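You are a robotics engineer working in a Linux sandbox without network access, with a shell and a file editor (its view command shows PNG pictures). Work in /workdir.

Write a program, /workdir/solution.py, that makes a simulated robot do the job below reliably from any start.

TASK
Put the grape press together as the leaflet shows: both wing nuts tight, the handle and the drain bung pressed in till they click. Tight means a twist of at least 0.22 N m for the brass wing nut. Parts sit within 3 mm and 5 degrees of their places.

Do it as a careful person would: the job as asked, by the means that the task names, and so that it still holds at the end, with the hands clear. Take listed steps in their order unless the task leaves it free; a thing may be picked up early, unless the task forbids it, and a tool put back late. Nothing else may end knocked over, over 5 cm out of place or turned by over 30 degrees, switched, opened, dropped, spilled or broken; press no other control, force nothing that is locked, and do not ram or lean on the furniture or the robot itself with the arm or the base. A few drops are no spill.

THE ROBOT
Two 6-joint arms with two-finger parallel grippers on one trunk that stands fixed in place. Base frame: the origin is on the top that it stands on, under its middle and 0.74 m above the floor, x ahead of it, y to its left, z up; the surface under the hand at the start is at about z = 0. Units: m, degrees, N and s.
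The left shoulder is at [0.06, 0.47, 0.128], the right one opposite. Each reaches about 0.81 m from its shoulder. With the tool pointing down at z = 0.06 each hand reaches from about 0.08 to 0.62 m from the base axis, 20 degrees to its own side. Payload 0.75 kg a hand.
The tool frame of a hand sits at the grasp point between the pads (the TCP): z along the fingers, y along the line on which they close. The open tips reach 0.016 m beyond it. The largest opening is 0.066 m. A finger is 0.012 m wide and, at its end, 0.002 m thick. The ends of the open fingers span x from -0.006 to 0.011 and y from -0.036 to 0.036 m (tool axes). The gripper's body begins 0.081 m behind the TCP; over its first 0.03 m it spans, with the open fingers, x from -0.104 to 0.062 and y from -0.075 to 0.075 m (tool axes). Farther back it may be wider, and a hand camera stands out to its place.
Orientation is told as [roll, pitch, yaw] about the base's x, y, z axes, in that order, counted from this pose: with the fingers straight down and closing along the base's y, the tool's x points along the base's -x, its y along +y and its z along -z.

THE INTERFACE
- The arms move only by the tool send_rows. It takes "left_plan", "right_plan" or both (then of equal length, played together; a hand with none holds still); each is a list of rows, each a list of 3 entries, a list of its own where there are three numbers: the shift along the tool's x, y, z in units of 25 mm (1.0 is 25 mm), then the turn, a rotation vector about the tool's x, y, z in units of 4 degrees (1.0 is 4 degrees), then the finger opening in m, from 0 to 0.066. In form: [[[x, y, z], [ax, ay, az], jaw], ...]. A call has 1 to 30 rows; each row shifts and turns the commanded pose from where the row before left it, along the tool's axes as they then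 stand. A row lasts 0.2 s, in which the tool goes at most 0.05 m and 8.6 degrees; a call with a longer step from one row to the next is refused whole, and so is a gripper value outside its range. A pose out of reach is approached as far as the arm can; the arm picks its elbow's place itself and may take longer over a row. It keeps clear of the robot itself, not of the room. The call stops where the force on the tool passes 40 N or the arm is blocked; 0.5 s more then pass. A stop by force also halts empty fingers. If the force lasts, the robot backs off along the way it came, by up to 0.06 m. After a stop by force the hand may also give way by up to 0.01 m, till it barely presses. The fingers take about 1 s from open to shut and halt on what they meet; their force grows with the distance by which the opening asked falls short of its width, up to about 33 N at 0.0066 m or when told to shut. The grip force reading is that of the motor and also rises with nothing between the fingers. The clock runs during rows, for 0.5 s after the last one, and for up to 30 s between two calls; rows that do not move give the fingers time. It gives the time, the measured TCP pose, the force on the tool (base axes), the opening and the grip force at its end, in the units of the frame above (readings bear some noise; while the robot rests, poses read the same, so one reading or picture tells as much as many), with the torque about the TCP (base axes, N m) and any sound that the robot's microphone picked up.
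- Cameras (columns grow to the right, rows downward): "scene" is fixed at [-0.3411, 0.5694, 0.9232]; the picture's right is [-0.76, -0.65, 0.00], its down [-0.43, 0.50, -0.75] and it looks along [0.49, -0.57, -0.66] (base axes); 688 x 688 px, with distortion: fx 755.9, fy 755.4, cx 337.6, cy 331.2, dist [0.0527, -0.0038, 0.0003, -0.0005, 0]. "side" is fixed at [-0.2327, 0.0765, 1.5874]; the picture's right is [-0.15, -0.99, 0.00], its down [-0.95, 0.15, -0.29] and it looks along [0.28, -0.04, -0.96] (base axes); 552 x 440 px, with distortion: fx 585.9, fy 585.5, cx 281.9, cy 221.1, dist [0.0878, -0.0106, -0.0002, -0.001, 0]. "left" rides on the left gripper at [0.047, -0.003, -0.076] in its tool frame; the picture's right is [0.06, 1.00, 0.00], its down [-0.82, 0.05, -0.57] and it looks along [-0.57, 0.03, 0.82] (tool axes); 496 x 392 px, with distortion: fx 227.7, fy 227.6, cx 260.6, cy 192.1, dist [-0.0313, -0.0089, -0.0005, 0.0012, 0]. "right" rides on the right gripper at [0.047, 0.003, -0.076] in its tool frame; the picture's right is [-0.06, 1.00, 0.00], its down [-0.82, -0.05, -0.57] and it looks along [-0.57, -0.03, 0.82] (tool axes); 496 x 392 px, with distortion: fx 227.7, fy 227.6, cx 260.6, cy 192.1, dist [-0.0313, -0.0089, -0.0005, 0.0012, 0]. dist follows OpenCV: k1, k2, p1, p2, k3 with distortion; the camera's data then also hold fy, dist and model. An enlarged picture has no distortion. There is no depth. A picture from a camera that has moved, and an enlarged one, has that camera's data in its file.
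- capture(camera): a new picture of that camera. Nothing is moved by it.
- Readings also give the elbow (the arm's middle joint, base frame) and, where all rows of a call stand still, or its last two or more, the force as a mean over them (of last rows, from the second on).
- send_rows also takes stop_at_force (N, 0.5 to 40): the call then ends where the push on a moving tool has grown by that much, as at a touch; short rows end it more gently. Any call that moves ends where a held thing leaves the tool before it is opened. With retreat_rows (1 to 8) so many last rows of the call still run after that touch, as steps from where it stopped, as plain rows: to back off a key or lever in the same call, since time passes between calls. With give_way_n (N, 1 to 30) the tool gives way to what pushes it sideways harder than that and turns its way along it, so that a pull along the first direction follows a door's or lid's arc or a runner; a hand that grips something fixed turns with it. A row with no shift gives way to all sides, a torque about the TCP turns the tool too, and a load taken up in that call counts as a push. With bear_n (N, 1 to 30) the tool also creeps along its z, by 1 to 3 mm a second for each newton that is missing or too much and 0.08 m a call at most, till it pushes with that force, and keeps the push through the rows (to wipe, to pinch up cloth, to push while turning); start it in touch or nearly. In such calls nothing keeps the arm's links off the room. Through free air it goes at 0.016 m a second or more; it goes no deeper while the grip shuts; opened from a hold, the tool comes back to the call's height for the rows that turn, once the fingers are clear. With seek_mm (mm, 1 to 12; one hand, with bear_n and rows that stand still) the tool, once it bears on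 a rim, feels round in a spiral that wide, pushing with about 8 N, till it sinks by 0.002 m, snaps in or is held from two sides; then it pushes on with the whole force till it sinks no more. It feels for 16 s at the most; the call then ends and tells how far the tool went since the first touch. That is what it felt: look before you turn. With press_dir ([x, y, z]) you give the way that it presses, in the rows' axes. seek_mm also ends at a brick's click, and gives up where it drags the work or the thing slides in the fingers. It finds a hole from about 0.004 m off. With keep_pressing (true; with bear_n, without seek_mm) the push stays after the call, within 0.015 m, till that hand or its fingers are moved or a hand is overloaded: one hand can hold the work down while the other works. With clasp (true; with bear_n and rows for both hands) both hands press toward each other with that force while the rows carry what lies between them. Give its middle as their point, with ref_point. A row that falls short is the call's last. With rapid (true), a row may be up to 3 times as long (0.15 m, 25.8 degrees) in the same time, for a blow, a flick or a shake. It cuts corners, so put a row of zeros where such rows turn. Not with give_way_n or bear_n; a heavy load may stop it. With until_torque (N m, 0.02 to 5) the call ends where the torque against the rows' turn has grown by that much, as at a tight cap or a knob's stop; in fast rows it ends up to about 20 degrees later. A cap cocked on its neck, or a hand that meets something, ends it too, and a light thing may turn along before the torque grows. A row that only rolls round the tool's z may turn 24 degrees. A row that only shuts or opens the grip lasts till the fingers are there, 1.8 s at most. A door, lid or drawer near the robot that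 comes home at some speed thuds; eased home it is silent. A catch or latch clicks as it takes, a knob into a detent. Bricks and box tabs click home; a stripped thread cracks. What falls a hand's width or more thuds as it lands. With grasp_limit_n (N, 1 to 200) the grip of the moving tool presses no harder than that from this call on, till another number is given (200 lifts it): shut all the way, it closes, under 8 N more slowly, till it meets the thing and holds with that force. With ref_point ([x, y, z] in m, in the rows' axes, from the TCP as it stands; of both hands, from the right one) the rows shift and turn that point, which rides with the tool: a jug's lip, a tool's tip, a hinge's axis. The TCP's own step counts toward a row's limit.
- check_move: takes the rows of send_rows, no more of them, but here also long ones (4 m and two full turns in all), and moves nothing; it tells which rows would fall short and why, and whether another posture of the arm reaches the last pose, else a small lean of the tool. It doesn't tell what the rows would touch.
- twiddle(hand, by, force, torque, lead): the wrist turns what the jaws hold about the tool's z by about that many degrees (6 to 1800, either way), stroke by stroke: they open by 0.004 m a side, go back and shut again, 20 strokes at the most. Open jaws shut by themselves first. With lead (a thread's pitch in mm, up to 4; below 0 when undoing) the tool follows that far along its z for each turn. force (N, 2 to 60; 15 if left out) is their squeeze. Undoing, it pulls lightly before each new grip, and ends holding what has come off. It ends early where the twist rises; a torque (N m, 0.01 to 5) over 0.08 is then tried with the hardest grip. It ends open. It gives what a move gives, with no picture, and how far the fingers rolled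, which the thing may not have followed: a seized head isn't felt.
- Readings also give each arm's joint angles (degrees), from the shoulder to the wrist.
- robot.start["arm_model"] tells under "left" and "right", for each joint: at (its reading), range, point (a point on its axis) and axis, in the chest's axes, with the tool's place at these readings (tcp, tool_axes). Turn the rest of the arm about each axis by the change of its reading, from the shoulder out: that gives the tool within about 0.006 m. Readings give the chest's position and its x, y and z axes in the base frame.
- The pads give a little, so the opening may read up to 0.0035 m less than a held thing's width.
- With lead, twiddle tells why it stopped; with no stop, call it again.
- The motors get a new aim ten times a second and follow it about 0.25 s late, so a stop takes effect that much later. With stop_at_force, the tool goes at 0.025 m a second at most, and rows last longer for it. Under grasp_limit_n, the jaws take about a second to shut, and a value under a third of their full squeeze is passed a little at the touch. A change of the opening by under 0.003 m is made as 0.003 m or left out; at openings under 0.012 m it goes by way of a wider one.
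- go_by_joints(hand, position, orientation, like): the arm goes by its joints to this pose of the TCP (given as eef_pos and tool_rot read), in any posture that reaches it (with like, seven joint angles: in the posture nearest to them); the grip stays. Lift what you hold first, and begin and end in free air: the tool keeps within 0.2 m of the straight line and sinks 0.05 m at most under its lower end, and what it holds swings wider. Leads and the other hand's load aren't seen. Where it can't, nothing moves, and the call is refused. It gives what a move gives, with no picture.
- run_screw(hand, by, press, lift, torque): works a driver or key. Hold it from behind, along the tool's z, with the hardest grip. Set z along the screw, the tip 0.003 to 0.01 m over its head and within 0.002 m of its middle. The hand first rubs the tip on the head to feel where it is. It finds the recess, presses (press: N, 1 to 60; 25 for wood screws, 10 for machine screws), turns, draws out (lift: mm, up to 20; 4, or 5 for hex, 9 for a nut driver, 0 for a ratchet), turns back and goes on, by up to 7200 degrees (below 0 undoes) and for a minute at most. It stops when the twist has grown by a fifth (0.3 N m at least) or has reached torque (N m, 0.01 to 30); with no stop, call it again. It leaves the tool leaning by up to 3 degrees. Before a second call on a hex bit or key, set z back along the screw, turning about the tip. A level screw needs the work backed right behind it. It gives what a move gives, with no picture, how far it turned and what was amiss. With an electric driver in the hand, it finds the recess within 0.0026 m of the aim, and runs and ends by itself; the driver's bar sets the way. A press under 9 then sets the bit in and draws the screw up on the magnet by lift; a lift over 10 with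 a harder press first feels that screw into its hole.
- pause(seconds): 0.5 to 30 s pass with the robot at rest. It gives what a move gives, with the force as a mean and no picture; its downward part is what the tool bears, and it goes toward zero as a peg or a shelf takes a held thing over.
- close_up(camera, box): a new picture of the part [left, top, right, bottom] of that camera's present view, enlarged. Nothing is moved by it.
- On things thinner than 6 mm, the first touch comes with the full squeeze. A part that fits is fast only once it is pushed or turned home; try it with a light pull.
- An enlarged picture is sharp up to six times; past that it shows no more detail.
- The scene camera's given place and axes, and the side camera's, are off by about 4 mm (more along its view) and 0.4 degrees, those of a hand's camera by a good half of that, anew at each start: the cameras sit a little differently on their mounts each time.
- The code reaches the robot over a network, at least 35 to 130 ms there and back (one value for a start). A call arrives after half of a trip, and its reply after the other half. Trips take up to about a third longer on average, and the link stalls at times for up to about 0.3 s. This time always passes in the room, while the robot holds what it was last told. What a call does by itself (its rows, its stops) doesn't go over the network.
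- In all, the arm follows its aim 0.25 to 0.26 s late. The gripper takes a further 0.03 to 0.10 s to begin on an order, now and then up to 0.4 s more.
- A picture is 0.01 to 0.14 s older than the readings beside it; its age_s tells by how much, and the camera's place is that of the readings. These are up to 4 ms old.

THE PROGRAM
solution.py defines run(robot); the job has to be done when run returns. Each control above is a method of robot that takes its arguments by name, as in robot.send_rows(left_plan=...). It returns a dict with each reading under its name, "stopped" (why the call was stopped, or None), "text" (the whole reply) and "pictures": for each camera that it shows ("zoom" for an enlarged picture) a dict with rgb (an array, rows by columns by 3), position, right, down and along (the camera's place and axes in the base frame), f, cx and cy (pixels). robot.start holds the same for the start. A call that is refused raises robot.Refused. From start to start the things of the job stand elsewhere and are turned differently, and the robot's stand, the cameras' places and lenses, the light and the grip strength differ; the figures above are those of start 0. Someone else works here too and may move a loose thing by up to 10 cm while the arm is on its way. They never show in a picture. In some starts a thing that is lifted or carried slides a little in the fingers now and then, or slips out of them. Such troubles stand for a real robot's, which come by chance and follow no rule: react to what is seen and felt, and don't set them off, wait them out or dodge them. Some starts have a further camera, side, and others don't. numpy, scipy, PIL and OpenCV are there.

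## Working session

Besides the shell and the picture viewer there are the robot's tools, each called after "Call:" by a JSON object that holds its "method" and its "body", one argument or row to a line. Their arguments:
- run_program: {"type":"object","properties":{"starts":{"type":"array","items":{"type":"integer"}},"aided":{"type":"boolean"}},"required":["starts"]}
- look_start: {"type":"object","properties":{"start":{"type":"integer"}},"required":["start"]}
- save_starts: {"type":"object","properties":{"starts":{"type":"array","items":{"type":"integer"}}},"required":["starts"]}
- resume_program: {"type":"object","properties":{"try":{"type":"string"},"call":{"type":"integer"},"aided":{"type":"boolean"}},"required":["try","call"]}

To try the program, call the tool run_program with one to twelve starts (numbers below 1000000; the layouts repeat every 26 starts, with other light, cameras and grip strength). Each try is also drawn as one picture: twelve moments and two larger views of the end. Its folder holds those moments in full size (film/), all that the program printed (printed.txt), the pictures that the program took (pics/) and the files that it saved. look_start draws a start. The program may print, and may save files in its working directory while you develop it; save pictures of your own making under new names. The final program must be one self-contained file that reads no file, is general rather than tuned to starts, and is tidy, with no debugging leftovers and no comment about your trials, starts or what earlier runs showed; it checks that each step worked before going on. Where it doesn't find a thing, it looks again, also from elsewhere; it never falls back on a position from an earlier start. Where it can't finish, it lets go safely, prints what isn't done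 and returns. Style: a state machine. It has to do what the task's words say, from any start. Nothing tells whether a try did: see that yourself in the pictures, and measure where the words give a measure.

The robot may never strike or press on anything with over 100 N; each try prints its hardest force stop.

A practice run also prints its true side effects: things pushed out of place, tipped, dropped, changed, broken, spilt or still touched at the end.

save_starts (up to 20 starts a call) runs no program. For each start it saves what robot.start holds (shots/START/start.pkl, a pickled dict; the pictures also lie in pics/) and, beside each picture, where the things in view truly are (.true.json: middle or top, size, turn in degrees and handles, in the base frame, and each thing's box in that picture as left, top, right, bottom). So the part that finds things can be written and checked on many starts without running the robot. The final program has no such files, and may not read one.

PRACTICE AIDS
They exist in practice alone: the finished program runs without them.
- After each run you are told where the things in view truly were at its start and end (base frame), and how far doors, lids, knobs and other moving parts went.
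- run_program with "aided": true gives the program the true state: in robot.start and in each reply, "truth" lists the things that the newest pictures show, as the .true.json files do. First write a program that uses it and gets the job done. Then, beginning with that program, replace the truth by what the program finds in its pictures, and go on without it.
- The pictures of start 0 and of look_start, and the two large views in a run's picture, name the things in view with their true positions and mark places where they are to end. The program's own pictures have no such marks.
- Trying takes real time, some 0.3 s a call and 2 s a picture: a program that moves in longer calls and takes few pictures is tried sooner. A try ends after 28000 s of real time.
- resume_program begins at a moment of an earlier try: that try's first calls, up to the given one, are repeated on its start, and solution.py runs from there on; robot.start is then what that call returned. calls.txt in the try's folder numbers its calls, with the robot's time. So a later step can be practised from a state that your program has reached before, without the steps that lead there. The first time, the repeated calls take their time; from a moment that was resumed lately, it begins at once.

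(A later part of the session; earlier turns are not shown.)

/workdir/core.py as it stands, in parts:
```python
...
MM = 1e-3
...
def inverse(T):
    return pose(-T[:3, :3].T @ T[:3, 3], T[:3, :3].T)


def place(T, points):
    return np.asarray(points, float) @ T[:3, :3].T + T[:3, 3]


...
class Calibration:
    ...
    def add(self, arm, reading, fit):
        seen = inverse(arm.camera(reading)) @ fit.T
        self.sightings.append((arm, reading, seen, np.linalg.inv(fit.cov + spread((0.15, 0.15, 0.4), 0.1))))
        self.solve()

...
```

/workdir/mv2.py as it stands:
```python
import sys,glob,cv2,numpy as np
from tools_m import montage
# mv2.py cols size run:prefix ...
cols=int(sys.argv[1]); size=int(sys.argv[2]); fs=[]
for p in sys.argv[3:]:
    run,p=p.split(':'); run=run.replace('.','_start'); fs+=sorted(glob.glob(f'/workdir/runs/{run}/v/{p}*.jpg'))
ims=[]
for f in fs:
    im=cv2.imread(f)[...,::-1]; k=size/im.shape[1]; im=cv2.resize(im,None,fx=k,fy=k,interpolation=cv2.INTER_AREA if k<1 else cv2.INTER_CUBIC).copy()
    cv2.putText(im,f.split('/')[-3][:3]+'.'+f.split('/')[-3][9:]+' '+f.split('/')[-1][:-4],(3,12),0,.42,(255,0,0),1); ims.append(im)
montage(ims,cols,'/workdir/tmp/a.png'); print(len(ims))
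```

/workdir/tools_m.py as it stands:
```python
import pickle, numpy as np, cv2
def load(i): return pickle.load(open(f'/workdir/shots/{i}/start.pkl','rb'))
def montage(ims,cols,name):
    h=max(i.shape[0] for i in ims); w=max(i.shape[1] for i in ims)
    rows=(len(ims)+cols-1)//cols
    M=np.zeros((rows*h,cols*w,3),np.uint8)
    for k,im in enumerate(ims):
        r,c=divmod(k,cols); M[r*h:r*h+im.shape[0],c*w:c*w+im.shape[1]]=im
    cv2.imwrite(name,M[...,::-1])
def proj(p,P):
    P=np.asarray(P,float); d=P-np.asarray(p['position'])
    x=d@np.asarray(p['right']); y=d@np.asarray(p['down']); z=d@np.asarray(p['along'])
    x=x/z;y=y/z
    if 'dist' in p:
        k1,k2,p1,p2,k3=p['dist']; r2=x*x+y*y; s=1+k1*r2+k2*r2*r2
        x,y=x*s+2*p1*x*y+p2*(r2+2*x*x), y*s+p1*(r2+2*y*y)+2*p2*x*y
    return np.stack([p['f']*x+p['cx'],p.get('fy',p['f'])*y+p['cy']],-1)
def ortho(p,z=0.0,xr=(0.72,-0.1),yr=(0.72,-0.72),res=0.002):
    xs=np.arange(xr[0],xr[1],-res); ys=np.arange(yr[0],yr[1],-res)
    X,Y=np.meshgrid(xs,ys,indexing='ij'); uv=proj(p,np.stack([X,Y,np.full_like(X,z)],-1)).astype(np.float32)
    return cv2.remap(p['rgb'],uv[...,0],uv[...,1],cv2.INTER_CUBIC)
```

Call:
{"method": "run_program", "body": {
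  "starts": [78,82,84,87,90,91,102,103]
}}

```text
start 78: the program ran to its end; ended at 1789 s after 971 calls; force stops 1, the hardest at 49 N; side effects: none; picture: runs/048_start78/film.png
truly, at the start (base frame, m): oak stave middle [0.083, 0.144, 0.066], turned -80.0 degrees; oak stave middle [0.134, 0.153, 0.066], turned -80.0 degrees; oak stave middle [0.091, 0.098, 0.066], turned -80.0 degrees; oak stave middle [0.143, 0.108, 0.066], turned -80.0 degrees; oak stave middle [0.1, 0.053, 0.066], turned -80.0 degrees; oak stave middle [0.151, 0.062, 0.066], turned -80.0 degrees; oak stave middle [0.187, -0.304, 0.066], turned -84.0 degrees; oak stave middle [0.239, -0.298, 0.066], turned -84.0 degrees; oak stave middle [0.192, -0.349, 0.066], turned -84.0 degrees; oak stave middle [0.244, -0.344, 0.066], turned -84.0 degrees; oak stave middle [0.197, -0.395, 0.066], turned -84.0 degrees; oak stave middle [0.249, -0.39, 0.066], turned -84.0 degrees; black eared hoop middle [0.425, 0.051, 0.008], turned -83.0 degrees; tinned top hoop middle [0.426, -0.221, 0.01], turned 79.0 degrees; press follower middle [0.439, -0.531, 0.042], turned -156.0 degrees; red press beam middle [0.377, 0.071, 0.044], turned 98.0 degrees
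truly, at the end (base frame, m): oak stave middle [0.24, -0.115, 0.07], turned 15.0 degrees; oak stave middle [0.31, -0.044, 0.07], turned -105.0 degrees; oak stave middle [0.239, -0.085, 0.07], turned -15.0 degrees; oak stave middle [0.28, -0.156, 0.07], turned 76.0 degrees; oak stave middle [0.336, -0.141, 0.07], turned -44.0 degrees; oak stave middle [0.28, -0.044, 0.07], turned -75.0 degrees; oak stave middle [0.254, -0.141, 0.07], turned -135.0 degrees; oak stave middle [0.254, -0.059, 0.07], turned -45.0 degrees; oak stave middle [0.336, -0.059, 0.07], turned -135.0 degrees; oak stave middle [0.31, -0.156, 0.07], turned -75.0 degrees; oak stave middle [0.35, -0.115, 0.07], turned -15.0 degrees; oak stave middle [0.351, -0.085, 0.07], turned 15.0 degrees; black eared hoop middle [0.295, -0.099, 0.07], turned -90.0 degrees; tinned top hoop middle [0.294, -0.099, 0.121], turned -145.0 degrees; press follower middle [0.295, -0.101, 0.072], turned -155.0 degrees; red press beam middle [0.296, -0.099, 0.163], turned -90.0 degrees
Setback in screw: the fingers missed the wings
Setback in set_aside: no place for the wing nut
Setback in insert: the right wing nut does not go in
Setback in set_aside: no place for the wing nut
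Setback in set_aside: no place for the wing nut
Setback in set_aside: no place for the wing nut
Setback in set_aside: no place for the wing nut
Setback in set_aside: no place for the wing nut
Setback in set_aside: no place for the wing nut
Setback in set_aside: no place for the wing nut
Setback in set_aside: no place for the wing nut
Setback in set_aside: no place for the wing nut
Setback in set_aside: no place for the wing nut
Setback in set_aside: no place for the wing nut
Setback in set_aside: no place for the wing nut
Setback in set_aside: no place for the wing nut
Setback in set_aside: no place for the wing nut
Setback in set_aside: no place for the wing nut
Setback in set_aside: no place for the wing nut
SKIP right wing nut
Setback in stop: out of reach
END 20 t 1789

start 82: the program ran to its end; ended at 1670 s after 856 calls; force stops 0; side effects: none; picture: runs/048_start82/film.png
truly, at the start (base frame, m): oak stave middle [0.191, 0.203, 0.066], turned -94.0 degrees; oak stave middle [0.243, 0.199, 0.066], turned -94.0 degrees; oak stave middle [0.187, 0.157, 0.066], turned -94.0 degrees; oak stave middle [0.239, 0.153, 0.066], turned -94.0 degrees; oak stave middle [0.184, 0.111, 0.066], turned -94.0 degrees; oak stave middle [0.236, 0.107, 0.066], turned -94.0 degrees; oak stave middle [0.206, -0.203, 0.066], turned -92.0 degrees; oak stave middle [0.258, -0.205, 0.066], turned -92.0 degrees; oak stave middle [0.205, -0.249, 0.066], turned -92.0 degrees; oak stave middle [0.257, -0.251, 0.066], turned -92.0 degrees; oak stave middle [0.203, -0.295, 0.066], turned -92.0 degrees; oak stave middle [0.255, -0.297, 0.066], turned -92.0 degrees; black eared hoop middle [0.411, 0.115, 0.008], turned -82.0 degrees; tinned top hoop middle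 [0.398, -0.189, 0.01], turned -97.0 degrees; press follower middle [0.315, -0.401, 0.042], turned -87.0 degrees; red press beam middle [0.39, 0.488, 0.044], turned -154.0 degrees
truly, at the end (base frame, m): oak stave middle [0.336, 0.041, 0.07], turned -135.0 degrees; oak stave middle [0.239, -0.015, 0.07], turned -165.0 degrees; oak stave middle [0.255, 0.041, 0.07], turned -45.0 degrees; oak stave middle [0.254, -0.041, 0.07], turned -135.0 degrees; oak stave middle [0.28, 0.056, 0.07], turned -75.0 degrees; oak stave middle [0.31, 0.056, 0.07], turned -105.0 degrees; oak stave middle [0.28, -0.056, 0.07], turned -105.0 degrees; oak stave middle [0.336, -0.041, 0.07], turned -45.0 degrees; oak stave middle [0.239, 0.015, 0.07], turned -15.0 degrees; oak stave middle [0.351, -0.015, 0.07], turned -15.0 degrees; oak stave middle [0.351, 0.015, 0.07], turned -165.0 degrees; oak stave middle [0.31, -0.056, 0.07], turned 105.0 degrees; black eared hoop middle [0.295, 0.0, 0.07], turned -90.0 degrees; tinned top hoop middle [0.296, -0.002, 0.121], turned 127.0 degrees; press follower middle [0.295, 0.001, 0.072], turned -87.0 degrees; red press beam middle [0.294, -0.001, 0.163], turned 90.0 degrees
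Setback in take: the handle is not where it was
Setback in choose: no way to fit the handle
Setback in choose: no way to fit the handle
Setback in choose: no way to fit the handle
Setback in choose: no way to fit the handle
Setback in choose: no way to fit the handle
Setback in choose: no way to fit the handle
Setback in choose: no way to fit the handle
Setback in choose: no way to fit the handle
Setback in choose: no way to fit the handle
Setback in choose: no way to fit the handle
Setback in choose: no way to fit the handle
Setback in choose: no way to fit the handle
SKIP handle
END 20 t 1670

start 84: the program ran to its end; ended at 1451 s after 803 calls; force stops 0; side effects: none; picture: runs/048_start84/film.png
truly, at the start (base frame, m): oak stave middle [0.113, 0.135, 0.066], turned -99.0 degrees; oak stave middle [0.164, 0.127, 0.066], turned -99.0 degrees; oak stave middle [0.106, 0.089, 0.066], turned -99.0 degrees; oak stave middle [0.157, 0.081, 0.066], turned -99.0 degrees; oak stave middle [0.099, 0.044, 0.066], turned -99.0 degrees; oak stave middle [0.151, 0.036, 0.066], turned -99.0 degrees; oak stave middle [0.088, -0.236, 0.066], turned -83.0 degrees; oak stave middle [0.14, -0.229, 0.066], turned -83.0 degrees; oak stave middle [0.094, -0.281, 0.066], turned -83.0 degrees; oak stave middle [0.146, -0.275, 0.066], turned -83.0 degrees; oak stave middle [0.1, -0.327, 0.066], turned -83.0 degrees; oak stave middle [0.152, -0.32, 0.066], turned -83.0 degrees; black eared hoop middle [0.395, 0.02, 0.008], turned -66.0 degrees; tinned top hoop middle [0.411, -0.361, 0.01], turned -90.0 degrees; press follower middle [0.114, -0.675, 0.042], turned 160.0 degrees; red press beam middle [0.2, 0.241, 0.056], turned -1.0 degrees
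truly, at the end (base frame, m): oak stave middle [0.239, -0.165, 0.07], turned -165.0 degrees; oak stave middle [0.31, -0.094, 0.07], turned -105.0 degrees; oak stave middle [0.351, -0.165, 0.07], turned 165.0 degrees; oak stave middle [0.28, -0.206, 0.07], turned 75.0 degrees; oak stave middle [0.336, -0.191, 0.07], turned -45.0 degrees; oak stave middle [0.28, -0.094, 0.07], turned -75.0 degrees; oak stave middle [0.254, -0.191, 0.07], turned -135.0 degrees; oak stave middle [0.254, -0.109, 0.07], turned -45.0 degrees; oak stave middle [0.35, -0.136, 0.07], turned -165.0 degrees; oak stave middle [0.239, -0.135, 0.07], turned -15.0 degrees; oak stave middle [0.31, -0.206, 0.07], turned -75.0 degrees; oak stave middle [0.336, -0.109, 0.07], turned -135.0 degrees; black eared hoop middle [0.294, -0.15, 0.07], turned -90.0 degrees; tinned top hoop middle [0.295, -0.15, 0.121], turned -135.0 degrees; press follower middle [0.294, -0.148, 0.072], turned 129.0 degrees; red press beam middle [0.295, -0.149, 0.163], turned -90.0 degrees
Setback in take: the fingers missed the beam
END 20 t 1451

start 87: the program ran to its end; ended at 1901 s after 1003 calls; force stops 0; side effects: none; picture: runs/048_start87/film.png
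truly, at the start (base frame, m): oak stave middle [0.211, 0.38, 0.066], turned -128.0 degrees; oak stave middle [0.252, 0.348, 0.066], turned -128.0 degrees; oak stave middle [0.183, 0.344, 0.066], turned -128.0 degrees; oak stave middle [0.224, 0.312, 0.066], turned -128.0 degrees; oak stave middle [0.154, 0.308, 0.066], turned -128.0 degrees; oak stave middle [0.195, 0.276, 0.066], turned -128.0 degrees; oak stave middle [0.231, -0.091, 0.066], turned -85.0 degrees; oak stave middle [0.283, -0.087, 0.066], turned -85.0 degrees; oak stave middle [0.235, -0.137, 0.066], turned -85.0 degrees; oak stave middle [0.287, -0.133, 0.066], turned -85.0 degrees; oak stave middle [0.239, -0.183, 0.066], turned -85.0 degrees; oak stave middle [0.291, -0.179, 0.066], turned -85.0 degrees; black eared hoop middle [0.398, 0.295, 0.008], turned 84.0 degrees; tinned top hoop middle [0.432, -0.198, 0.01], turned 178.0 degrees; press follower middle [0.483, -0.352, 0.042], turned -107.0 degrees; red press beam middle [0.396, 0.468, 0.044], turned -89.0 degrees
truly, at the end (base frame, m): oak stave middle [0.336, 0.141, 0.07], turned -135.0 degrees; oak stave middle [0.31, 0.044, 0.07], turned 105.0 degrees; oak stave middle [0.351, 0.115, 0.07], turned -165.0 degrees; oak stave middle [0.336, 0.059, 0.07], turned 135.0 degrees; oak stave middle [0.254, 0.059, 0.07], turned -135.0 degrees; oak stave middle [0.28, 0.156, 0.07], turned -75.0 degrees; oak stave middle [0.28, 0.044, 0.07], turned -105.0 degrees; oak stave middle [0.254, 0.141, 0.07], turned -45.0 degrees; oak stave middle [0.31, 0.156, 0.07], turned 76.0 degrees; oak stave middle [0.239, 0.115, 0.07], turned -15.0 degrees; oak stave middle [0.351, 0.085, 0.07], turned -15.0 degrees; oak stave middle [0.239, 0.085, 0.07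], turned 15.0 degrees; black eared hoop middle [0.295, 0.099, 0.07], turned 90.0 degrees; tinned top hoop middle [0.295, 0.1, 0.121], turned -15.0 degrees; press follower middle [0.294, 0.1, 0.072], turned -87.0 degrees; red press beam middle [0.294, 0.1, 0.163], turned -90.0 degrees
Setback in take: the follower is not where it was
END 20 t 1901

start 90: the program ran to its end; ended at 1685 s after 922 calls; force stops 0; side effects: none; picture: runs/048_start90/film.png
truly, at the start (base frame, m): oak stave middle [0.184, 0.194, 0.066], turned -102.0 degrees; oak stave middle [0.235, 0.183, 0.066], turned -102.0 degrees; oak stave middle [0.174, 0.149, 0.066], turned -102.0 degrees; oak stave middle [0.225, 0.138, 0.066], turned -102.0 degrees; oak stave middle [0.165, 0.104, 0.066], turned -102.0 degrees; oak stave middle [0.216, 0.093, 0.066], turned -102.0 degrees; oak stave middle [0.172, -0.209, 0.066], turned -85.0 degrees; oak stave middle [0.224, -0.204, 0.066], turned -85.0 degrees; oak stave middle [0.176, -0.255, 0.066], turned -85.0 degrees; oak stave middle [0.228, -0.25, 0.066], turned -85.0 degrees; oak stave middle [0.18, -0.301, 0.066], turned -85.0 degrees; oak stave middle [0.232, -0.296, 0.066], turned -85.0 degrees; black eared hoop middle [0.406, 0.079, 0.008], turned -91.0 degrees; tinned top hoop middle [0.403, -0.221, 0.01], turned -91.0 degrees; press follower middle [0.488, -0.379, 0.042], turned -109.0 degrees; red press beam middle [0.352, 0.099, 0.044], turned -84.0 degrees
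truly, at the end (base frame, m): oak stave middle [0.254, -0.141, 0.07], turned -134.0 degrees; oak stave middle [0.239, -0.115, 0.07], turned -165.0 degrees; oak stave middle [0.239, -0.085, 0.07], turned 165.0 degrees; oak stave middle [0.28, -0.045, 0.07], turned -75.0 degrees; oak stave middle [0.28, -0.156, 0.07], turned 75.0 degrees; oak stave middle [0.31, -0.044, 0.07], turned -105.0 degrees; oak stave middle [0.336, -0.141, 0.07], turned -45.0 degrees; oak stave middle [0.254, -0.059, 0.07], turned -45.0 degrees; oak stave middle [0.351, -0.115, 0.07], turned -15.0 degrees; oak stave middle [0.336, -0.059, 0.07], turned 45.0 degrees; oak stave middle [0.31, -0.156, 0.07], turned -75.0 degrees; oak stave middle [0.351, -0.085, 0.07], turned 15.0 degrees; black eared hoop middle [0.295, -0.099, 0.07], turned -90.0 degrees; tinned top hoop middle [0.295, -0.101, 0.121], turned 45.0 degrees; press follower middle [0.294, -0.099, 0.072], turned -107.0 degrees; red press beam middle [0.294, -0.099, 0.163], turned 90.0 degrees
Setback in take: the hand does not get to the stave
Setback in set_aside: no place for the wing nut
Setback in set_aside: no place for the wing nut
Setback in insert: out of reach
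Setback in set_aside: no place for the wing nut
Setback in set_aside: no place for the wing nut
Setback in set_aside: no place for the wing nut
Setback in set_aside: no place for the wing nut
Setback in set_aside: no place for the wing nut
Setback in set_aside: no place for the wing nut
Setback in set_aside: no place for the wing nut
Setback in set_aside: no place for the wing nut
Setback in set_aside: no place for the wing nut
Setback in set_aside: no place for the wing nut
Setback in set_aside: no place for the wing nut
Setback in set_aside: no place for the wing nut
Setback in set_aside: no place for the wing nut
Setback in set_aside: no place for the wing nut
Setback in set_aside: no place for the wing nut
SKIP right wing nut
Setback in stop: out of reach
Setback in take: the hand does not get to the handle
Setback in stop: out of reach
END 20 t 1685

start 91: the program ran to its end; ended at 1892 s after 1007 calls; force stops 0; side effects: none; picture: runs/048_start91/film.png
truly, at the start (base frame, m): oak stave middle [0.198, 0.188, 0.066], turned -100.0 degrees; oak stave middle [0.249, 0.179, 0.066], turned -100.0 degrees; oak stave middle [0.19, 0.143, 0.066], turned -100.0 degrees; oak stave middle [0.241, 0.134, 0.066], turned -100.0 degrees; oak stave middle [0.182, 0.097, 0.066], turned -100.0 degrees; oak stave middle [0.233, 0.088, 0.066], turned -100.0 degrees; oak stave middle [0.227, -0.243, 0.066], turned -89.0 degrees; oak stave middle [0.279, -0.243, 0.066], turned -89.0 degrees; oak stave middle [0.227, -0.289, 0.066], turned -89.0 degrees; oak stave middle [0.279, -0.289, 0.066], turned -89.0 degrees; oak stave middle [0.228, -0.335, 0.066], turned -89.0 degrees; oak stave middle [0.28, -0.335, 0.066], turned -89.0 degrees;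 black eared hoop middle [0.422, 0.109, 0.008], turned -87.0 degrees; tinned top hoop middle [0.412, -0.26, 0.01], turned -101.0 degrees; press follower middle [0.322, -0.444, 0.042], turned -99.0 degrees; red press beam middle [0.463, 0.118, 0.044], turned 76.0 degrees
truly, at the end (base frame, m): oak stave middle [0.254, -0.009, 0.07], turned 135.0 degrees; oak stave middle [0.239, -0.035, 0.07], turned 165.0 degrees; oak stave middle [0.254, -0.091, 0.07], turned -135.0 degrees; oak stave middle [0.239, -0.065, 0.07], turned -165.0 degrees; oak stave middle [0.31, 0.006, 0.07], turned -105.0 degrees; oak stave middle [0.28, 0.006, 0.07], turned -75.0 degrees; oak stave middle [0.28, -0.105, 0.07], turned -105.0 degrees; oak stave middle [0.336, -0.091, 0.07], turned -45.0 degrees; oak stave middle [0.336, -0.009, 0.07], turned -135.0 degrees; oak stave middle [0.351, -0.065, 0.07], turned -15.0 degrees; oak stave middle [0.31, -0.106, 0.07], turned -75.0 degrees; oak stave middle [0.351, -0.035, 0.07], turned 14.0 degrees; black eared hoop middle [0.295, -0.049, 0.07], turned -90.0 degrees; tinned top hoop middle [0.295, -0.049, 0.121], turned 45.0 degrees; press follower middle [0.297, -0.05, 0.072], turned -70.0 degrees; red press beam middle [0.295, -0.051, 0.163], turned 90.0 degrees
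Setback in insert: the top hoop has slipped
Setback in insert: the top hoop has slipped
Setback in insert: the top hoop has slipped
Setback in take: the wing nut lies another way
Setback in set_aside: no place for the wing nut
Setback in set_aside: no place for the wing nut
Setback in insert: the right wing nut does not go in
Setback in set_aside: no place for the wing nut
Setback in set_aside: no place for the wing nut
Setback in set_aside: no place for the wing nut
Setback in set_aside: no place for the wing nut
Setback in set_aside: no place for the wing nut
Setback in set_aside: no place for the wing nut
Setback in set_aside: no place for the wing nut
Setback in set_aside: no place for the wing nut
Setback in set_aside: no place for the wing nut
Setback in set_aside: no place for the wing nut
Setback in set_aside: no place for the wing nut
Setback in set_aside: no place for the wing nut
Setback in set_aside: no place for the wing nut
Setback in set_aside: no place for the wing nut
SKIP right wing nut
Setback in stop: out of reach
END 20 t 1892

start 102: the program ran to its end; ended at 1676 s after 915 calls; force stops 0; side effects: none; picture: runs/048_start102/film.png
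truly, at the start (base frame, m): oak stave middle [0.175, 0.218, 0.066], turned -91.0 degrees; oak stave middle [0.227, 0.217, 0.066], turned -91.0 degrees; oak stave middle [0.174, 0.172, 0.066], turned -91.0 degrees; oak stave middle [0.226, 0.171, 0.066], turned -91.0 degrees; oak stave middle [0.173, 0.126, 0.066], turned -91.0 degrees; oak stave middle [0.225, 0.125, 0.066], turned -91.0 degrees; oak stave middle [0.138, -0.216, 0.066], turned -84.0 degrees; oak stave middle [0.19, -0.21, 0.066], turned -84.0 degrees; oak stave middle [0.143, -0.262, 0.066], turned -84.0 degrees; oak stave middle [0.195, -0.256, 0.066], turned -84.0 degrees; oak stave middle [0.148, -0.307, 0.066], turned -84.0 degrees; oak stave middle [0.199, -0.302, 0.066], turned -84.0 degrees; black eared hoop middle [0.402, 0.128, 0.008], turned -89.0 degrees; tinned top hoop middle [0.4, -0.267, 0.01], turned -6.0 degrees; press follower middle [0.351, -0.541, 0.042], turned 101.0 degrees; red press beam middle [0.478, 0.349, 0.044], turned -23.0 degrees
truly, at the end (base frame, m): oak stave middle [0.241, -0.035, 0.07], turned 165.0 degrees; oak stave middle [0.255, -0.009, 0.07], turned 135.0 degrees; oak stave middle [0.254, -0.091, 0.07], turned -135.0 degrees; oak stave middle [0.239, -0.065, 0.07], turned -165.0 degrees; oak stave middle [0.31, 0.005, 0.07], turned -105.0 degrees; oak stave middle [0.28, 0.005, 0.07], turned -75.0 degrees; oak stave middle [0.28, -0.106, 0.07], turned -105.0 degrees; oak stave middle [0.336, -0.091, 0.07], turned -45.0 degrees; oak stave middle [0.336, -0.009, 0.07], turned -135.0 degrees; oak stave middle [0.351, -0.065, 0.07], turned -15.0 degrees; oak stave middle [0.351, -0.035, 0.07], turned -165.0 degrees; oak stave middle [0.31, -0.106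, 0.07], turned -75.0 degrees; black eared hoop middle [0.295, -0.049, 0.07], turned -90.0 degrees; tinned top hoop middle [0.295, -0.053, 0.121], turned -120.0 degrees; press follower middle [0.297, -0.051, 0.072], turned 161.0 degrees; red press beam middle [0.295, -0.051, 0.163], turned 90.0 degrees
Setback in insert: stopped in row 9 (right hand): the held thing left 
Setback in press: out of reach
Setback in take: the wing nut lies another way
END 20 t 1676

start 103: the program ran to its end; ended at 1736 s after 799 calls; force stops 0; side effects: none; picture: runs/048_start103/film.png
truly, at the start (base frame, m): oak stave middle [0.102, 0.165, 0.066], turned -83.0 degrees; oak stave middle [0.154, 0.172, 0.066], turned -83.0 degrees; oak stave middle [0.108, 0.12, 0.066], turned -83.0 degrees; oak stave middle [0.16, 0.127, 0.066], turned -83.0 degrees; oak stave middle [0.114, 0.074, 0.066], turned -83.0 degrees; oak stave middle [0.166, 0.081, 0.066], turned -83.0 degrees; oak stave middle [0.221, -0.231, 0.066], turned -86.0 degrees; oak stave middle [0.273, -0.228, 0.066], turned -86.0 degrees; oak stave middle [0.224, -0.277, 0.066], turned -86.0 degrees; oak stave middle [0.276, -0.274, 0.066], turned -86.0 degrees; oak stave middle [0.227, -0.323, 0.066], turned -86.0 degrees; oak stave middle [0.279, -0.32, 0.066], turned -86.0 degrees; black eared hoop middle [0.384, 0.191, 0.008], turned 93.0 degrees; tinned top hoop middle [0.414, -0.183, 0.01], turned 81.0 degrees; press follower middle [0.479, -0.408, 0.042], turned 137.0 degrees; red press beam middle [0.524, 0.305, 0.044], turned 35.0 degrees
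truly, at the end (base frame, m): oak stave middle [0.239, -0.015, 0.07], turned -165.0 degrees; oak stave middle [0.336, 0.041, 0.07], turned -135.0 degrees; oak stave middle [0.254, 0.041, 0.07], turned -45.0 degrees; oak stave middle [0.254, -0.041, 0.07], turned -135.0 degrees; oak stave middle [0.31, 0.056, 0.07], turned 75.0 degrees; oak stave middle [0.28, 0.056, 0.07], turned -75.0 degrees; oak stave middle [0.28, -0.056, 0.07], turned -105.0 degrees; oak stave middle [0.336, -0.041, 0.07], turned -45.0 degrees; oak stave middle [0.24, 0.015, 0.07], turned -15.0 degrees; oak stave middle [0.351, -0.015, 0.07], turned -15.0 degrees; oak stave middle [0.31, -0.056, 0.07], turned -75.0 degrees; oak stave middle [0.351, 0.015, 0.07], turned 15.0 degrees; black eared hoop middle [0.295, 0.0, 0.07], turned 90.0 degrees; tinned top hoop middle [0.295, -0.001, 0.121], turned -54.0 degrees; press follower middle [0.296, 0.002, 0.072], turned -149.0 degrees; red press beam middle [0.295, -0.001, 0.163], turned -90.0 degrees
Setback in choose: no way to fit the handle
Setback in choose: no way to fit the handle
Setback in choose: no way to fit the handle
Setback in choose: no way to fit the handle
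Setback in choose: no way to fit the handle
Setback in choose: no way to fit the handle
Setback in choose: no way to fit the handle
Setback in choose: no way to fit the handle
Setback in choose: no way to fit the handle
Setback in choose: no way to fit the handle
Setback in choose: no way to fit the handle
Setback in choose: no way to fit the handle
Setback in choose: no way to fit the handle
SKIP handle
END 20 t 1736
```

```bash
cd /workdir; for r in 78 90 91; do ./lg 048_start$r 140 | awk '/== right wing nut/{p=1} p' | head -24; echo; done
```

```text
633 1154 == right wing nut right grip 0 1.49 [ 0.21 -0.57 -0.  ] [ 0.3  -0.2   0.18]
636 1162 refit wing nut [-0.9 -0.2 -1.2|0.3 0.1 1.1] 0.74 498
638 1166 at [0.4 0.0 -0.4|0.1 -0.1 -0.1] q [-33.6  -16.44 152.08   0.56  44.56 -84.41]
639 1168 shut [-0.1 0.1 -0.3|0.1 -0.0 -0.1] 37.20 32.80
642 1174 hold wing nut [0.1 0.9 -3.9|-2.4 -0.2 -0.2] 0.72 514 w 37.20
644 1176 base [0.6 0.7 -2.0|0.1 0.2 0.1] 0.55 302
645 1178 over [-0.4 0.2 9.2|0.1 0.1 0.1]
646 1180 gate [2.2 0.2 -1.0|0.5 -0.4 -0.1]
647 1180 hold wing nut [1.0 2.1 -3.7|-7.5 4.8 0.6] 0.76 493 w 36.00
648 1187 sway [2.2 -0.2 -4.4|-0.5 0.3 0.1]
649 1187 hold wing nut [1.7 1.6 -3.1|-4.8 9.1 0.5] 0.60 494 w 34.80
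652 1192 hold wing nut [0.7 0.6 -1.4|-3.6 0.3 -1.2] 0.80 493 w 34.80
652 1192 replan 6.24
652 1192 aside 1000.00 [ 0.37 -0.39  0.  ]
652 1192 SETBACK set_aside right wing nut no place for the wing nut []
655 1196 snap held right [ 0.33 -0.25  0.2 ] w 34.80
658 1200 hold wing nut [0.1 -0.0 -0.1|-0.3 0.3 -0.2] 0.78 488 w 34.80
660 1203 base [1.6 1.6 -1.4|0.3 0.2 -0.1] 0.51 236
661 1204 over [-0.3 0.1 8.9|-0.1 0.2 -0.1]
662 1206 gate [-0.0 0.1 2.4|0.9 -0.7 -0.0]
663 1206 hold wing nut [-0.2 0.0 0.3|0.2 0.0 0.2] 0.79 487 w 34.80
664 1213 sway [0.1 -0.2 2.0|0.5 -0.4 0.2]
665 1213 hold wing nut [0.0 0.0 -0.0|-0.0 -0.0 0.0] 0.79 488 w 34.80
668 1218 hold wing nut [0.2 0.0 -0.2|-0.2 0.1 -0.2] 0.77 489 w 34.80

652 1202 == right wing nut right grip 0 0.14 [ 0.39 -0.61 -0.  ] [ 0.3  -0.2   0.18]
655 1212 refit wing nut [0.1 -1.9 -0.8|0.4 -0.3 -2.2] 0.79 506
657 1216 at [1.4 0.5 -1.5|0.2 0.2 0.2] q [-23.02  14.03 114.62   0.8   51.44 -15.9 ]
661 1221 shut [0.7 0.4 -0.4|0.2 -0.1 0.1] 39.50 33.00
664 1228 hold wing nut [0.7 -1.8 -0.0|7.3 0.3 -0.6] 0.71 508 w 38.80
666 1230 base [-0.2 1.2 0.7|0.3 -0.1 0.0] 0.52 328
669 1234 over [0.3 -0.1 9.3|0.0 -0.0 -0.1]
670 1236 gate [-2.2 1.1 -2.4|0.1 0.3 0.3]
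671 1236 hold wing nut [0.6 -2.1 -3.3|7.3 0.5 0.7] 0.75 493 w 37.20
672 1243 sway [-1.3 -0.2 -5.0|-0.4 0.9 0.1]
673 1243 hold wing nut [1.1 -1.6 -3.3|5.2 5.5 -0.6] 0.72 497 w 36.10
676 1248 hold wing nut [-0.1 -0.1 0.3|1.4 0.0 0.6] 0.78 506 w 36.10
676 1248 replan 4.68
676 1248 aside 1000.00 [ 0.31 -0.39  0.  ]
676 1248 SETBACK set_aside right wing nut no place for the wing nut []
679 1252 snap held right [ 0.31 -0.2   0.23] w 36.10
682 1256 hold wing nut [0.0 -0.1 -0.1|0.3 -0.2 0.2] 0.78 510 w 36.10
684 1260 base [-0.3 1.4 0.2|0.2 0.1 -0.1] 0.53 405
687 1264 over [0.2 0.2 9.3|-0.0 0.0 -0.1]
688 1266 gate [-0.9 2.2 -0.9|0.6 0.2 -0.2]
689 1266 hold wing nut [1.3 -0.6 -2.3|2.6 7.8 0.2] 0.83 498 w 35.60
690 1273 sway [0.7 1.4 -1.5|0.1 0.2 -0.1]
691 1273 hold wing nut [2.3 -0.1 -2.4|1.0 14.9 0.0] 0.82 470 w 35.40
694 1279 hold wing nut [0.1 -0.1 0.0|-0.1 0.3 0.1] 0.78 436 w 35.20

619 1119 == right wing nut right grip 0 0.10 [ 0.02 -0.22  0.  ] [ 0.29 -0.14  0.18]
622 1128 refit wing nut [-5.1 -0.3 0.9|0.4 0.0 5.1] 0.44 519 0.44 0.72 0.72 0.40 0.39 0.43 0.44 0.39 0.40
622 1128 SETBACK take right wing nut the wing nut lies another way ['grasp']
626 1132 snap recover right [ 0.03 -0.21  0.1 ] w 61.90
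626 1132 share [('r', 0, np.float64(1.6))]
626 1132 == right wing nut right grip 0 1.62 [ 0.02 -0.22 -0.  ] [ 0.29 -0.14  0.18]
628 1134 refit wing nut [-0.1 -0.0 0.1|0.1 -0.1 -0.1] 0.74 517
629 1136 at [1.1 1.2 0.9|-0.0 0.4 0.1] q [ 98.7   -3.42 138.02   1.23  44.77 -15.29]
631 1139 shut [0.4 0.6 0.5|0.1 0.2 0.6] 38.50 33.00
634 1145 hold wing nut [0.8 -1.2 -1.5|5.6 -0.2 -0.1] 0.69 512 w 38.50
636 1147 base [-0.8 1.7 -1.0|0.4 -0.1 0.1] 0.48 410
641 1154 over [1.2 0.9 11.3|0.3 -0.0 -0.4]
642 1156 gate [-0.4 2.5 -2.4|0.3 -0.2 0.3]
643 1156 hold wing nut [-1.0 -1.8 -2.1|5.8 -0.7 -1.1] 0.56 486 w 36.10
644 1163 sway [0.6 3.3 -2.0|-0.4 0.2 -0.3]
645 1163 hold wing nut [2.0 -1.9 -5.1|7.8 3.3 0.4] 0.66 497 w 35.40
648 1169 hold wing nut [-0.1 -0.3 0.1|2.3 -0.3 1.4] 0.74 500 w 35.40
648 1169 replan 4.83
648 1169 aside 1000.00 [ 0.31 -0.39  0.  ]
648 1169 SETBACK set_aside right wing nut no place for the wing nut []
651 1172 snap held right [ 0.27 -0.14  0.23] w 35.40
654 1176 hold wing nut [-0.0 -0.0 0.1|-0.0 0.1 -0.2] 0.78 501 w 35.40
656 1180 base [-1.0 2.3 -2.2|0.4 0.0 0.1] 0.56 343
661 1187 over [1.5 1.7 13.0|0.3 -0.4 0.0]
```

```bash
cd /workdir && cat > tmp/t5.py <<'EOF'
from dev import *
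import glob
rows=[]
for f in sorted(glob.glob('/workdir/runs/04[478]_start*/v/*hold_wing_nut.npz')):
    z=np.load(f); H=inverse(z['tool'])@z['Ts'][0]; w=float(z['width'])*1e3
    if w<30: continue
    c=place(H,np.array([[20.3,0,13],[-20.3,0,13]])*MM)*1e3; c=c[np.argsort(c[:,2])]
    rows.append((round(w,1),f.split('/')[3][:3]+'.'+f.split('/')[3][9:],f.split('/')[-1][:4],c[0,2],c[1,2],c[0,0],c[1,0]))
seen=set()
for r in sorted(rows,key=lambda r:r[3]):
    k=(r[1],r[0],round(r[3]/1.5))
    if k in seen: continue
    seen.add(k); print('%.1f %s %s  z %.1f %.1f  x %.1f %.1f'%r)
EOF
./py tmp/t5.py | awk '{printf "%s%s", $0, (NR%2?"   |   ":"\n")}'; ./py mv2.py 3 440 048.78:0642_hold 048.78:0649_hold 048.90:0664_hold 048.90:0673_hold 048.91:0634_hold 048.91:0645_hold
```

```text
34.3 048.91 0793  z -13.5 5.9  x -1.6 2.8   |   34.3 048.91 0665  z -11.3 6.8  x -1.9 2.0
34.4 048.78 0788  z -11.3 1.9  x -0.7 1.3   |   34.4 048.78 0755  z -11.0 1.9  x -0.4 1.4
34.8 048.78 0668  z -10.9 1.9  x -0.1 1.3   |   35.3 048.90 0708  z -10.2 5.9  x -4.6 3.2
35.0 048.90 0711  z -10.1 5.5  x -4.7 3.5   |   35.4 048.90 0691  z -9.7 6.0  x -4.2 3.0
35.2 048.90 0700  z -9.6 6.0  x -4.2 3.1   |   35.1 048.91 0663  z -8.9 7.1  x 1.2 1.7
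35.6 048.90 0689  z -8.8 7.5  x -1.6 1.5   |   34.8 048.78 0649  z -8.3 1.7  x -1.1 1.2
35.4 048.91 0648  z -7.8 7.2  x 1.8 1.4   |   36.1 048.90 0682  z -6.4 8.6  x -0.2 0.7
36.0 048.78 0647  z -4.2 2.8  x -0.0 0.6   |   36.5 048.82 0516  z -2.8 1.7  x -1.2 -1.2
36.8 048.82 0514  z -1.5 2.8  x -0.4 -0.5   |   37.2 048.90 0671  z -1.4 8.9  x 0.4 0.4
36.1 048.91 0643  z -0.1 8.0  x 0.3 0.6   |   37.0 044.57 0459  z 0.3 1.0  x 4.1 2.8
35.4 044.56 0538  z 1.9 3.9  x 0.1 -1.0   |   37.2 048.78 0642  z 1.9 3.6  x 0.5 0.3
37.4 048.82 0507  z 2.4 3.1  x -0.7 -0.7   |   37.9 044.68 0929  z 2.9 3.2  x -0.2 0.1
38.5 048.91 0634  z 3.8 7.9  x 1.4 1.0   |   37.8 044.58 0512  z 4.0 5.0  x 0.0 0.0
38.8 048.90 0664  z 4.0 9.3  x -0.3 0.2   |   37.0 044.56 0535  z 5.6 7.8  x -0.6 -2.1
39.4 048.102 0713  z 5.9 8.8  x -1.0 -1.3   |   39.5 047.4 0140  z 6.2 6.6  x 1.5 1.4
39.6 048.103 0482  z 6.3 6.4  x 0.2 0.1   |   39.5 048.82 0623  z 6.4 6.6  x 0.7 0.7
39.5 048.91 0531  z 6.5 7.2  x 0.2 0.1   |   39.7 044.56 0735  z 6.5 6.9  x 0.3 0.2
39.4 044.68 0785  z 6.5 6.6  x -0.5 -0.4   |   39.4 047.4 0103  z 6.5 6.9  x -0.0 -0.0
39.5 044.61 0819  z 6.7 6.9  x 0.0 -0.1   |   39.4 048.102 0694  z 6.8 7.5  x -0.9 -1.1
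39.6 048.87 0785  z 6.8 7.0  x 1.5 1.8   |   39.7 044.56 0726  z 6.8 6.8  x 0.2 0.2
39.4 044.68 0920  z 6.8 7.0  x 1.0 1.0   |   39.5 044.61 0826  z 6.9 7.0  x 0.1 0.1
39.5 044.53 0809  z 6.9 7.0  x 0.2 0.5   |   39.5 044.57 0457  z 6.9 7.2  x 1.5 1.7
39.6 044.52 0678  z 7.3 7.3  x 0.1 -0.1   |   39.4 044.58 0615  z 7.4 7.5  x -0.1 -0.3
39.6 048.103 0507  z 7.6 7.7  x 0.0 0.1   |   39.5 048.82 0487  z 7.7 7.9  x 0.8 0.9
39.6 048.78 0516  z 7.7 8.3  x 1.9 1.7   |   39.6 048.84 0593  z 7.7 7.9  x 0.1 -0.1
39.5 044.64 1000  z 7.7 7.9  x 0.1 -0.2   |   39.4 044.56 0533  z 7.8 9.4  x -0.7 -1.0
39.5 047.5 0115  z 8.5 8.6  x -0.1 -0.2   |   39.6 048.78 0514  z 8.5 8.6  x 1.5 1.3
39.5 048.90 0554  z 8.7 8.8  x 3.0 3.0   |   39.4 048.102 0565  z 9.1 9.3  x 0.5 -0.2
39.6 048.87 0752  z 9.2 9.9  x 1.4 0.7   |   39.4 044.56 0524  z 9.2 9.6  x -0.7 -1.1
39.5 044.53 0706  z 9.6 9.8  x 0.7 0.7   |   39.6 048.87 0728  z 9.8 10.5  x 0.2 -0.1
39.6 048.84 0483  z 9.8 10.0  x 0.6 0.5   |   39.4 048.87 0714  z 9.8 10.3  x -0.4 -0.5
39.2 048.87 0718  z 10.1 10.5  x -0.5 -0.6   |   39.4 044.58 0492  z 11.3 11.5  x 4.1 4.3
39.6 044.52 0532  z 11.3 11.4  x 4.6 4.7   |   39.7 044.56 0507  z 11.4 11.4  x 4.1 4.1
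39.5 044.61 0794  z 12.0 12.0  x 3.1 3.2   |   39.0 048.91 0508  z 12.0 17.0  x -0.9 7.4
39.5 044.53 0678  z 12.5 12.8  x 4.0 4.0   |   39.0 048.91 0506  z 12.9 17.1  x -1.5 7.5
6
```

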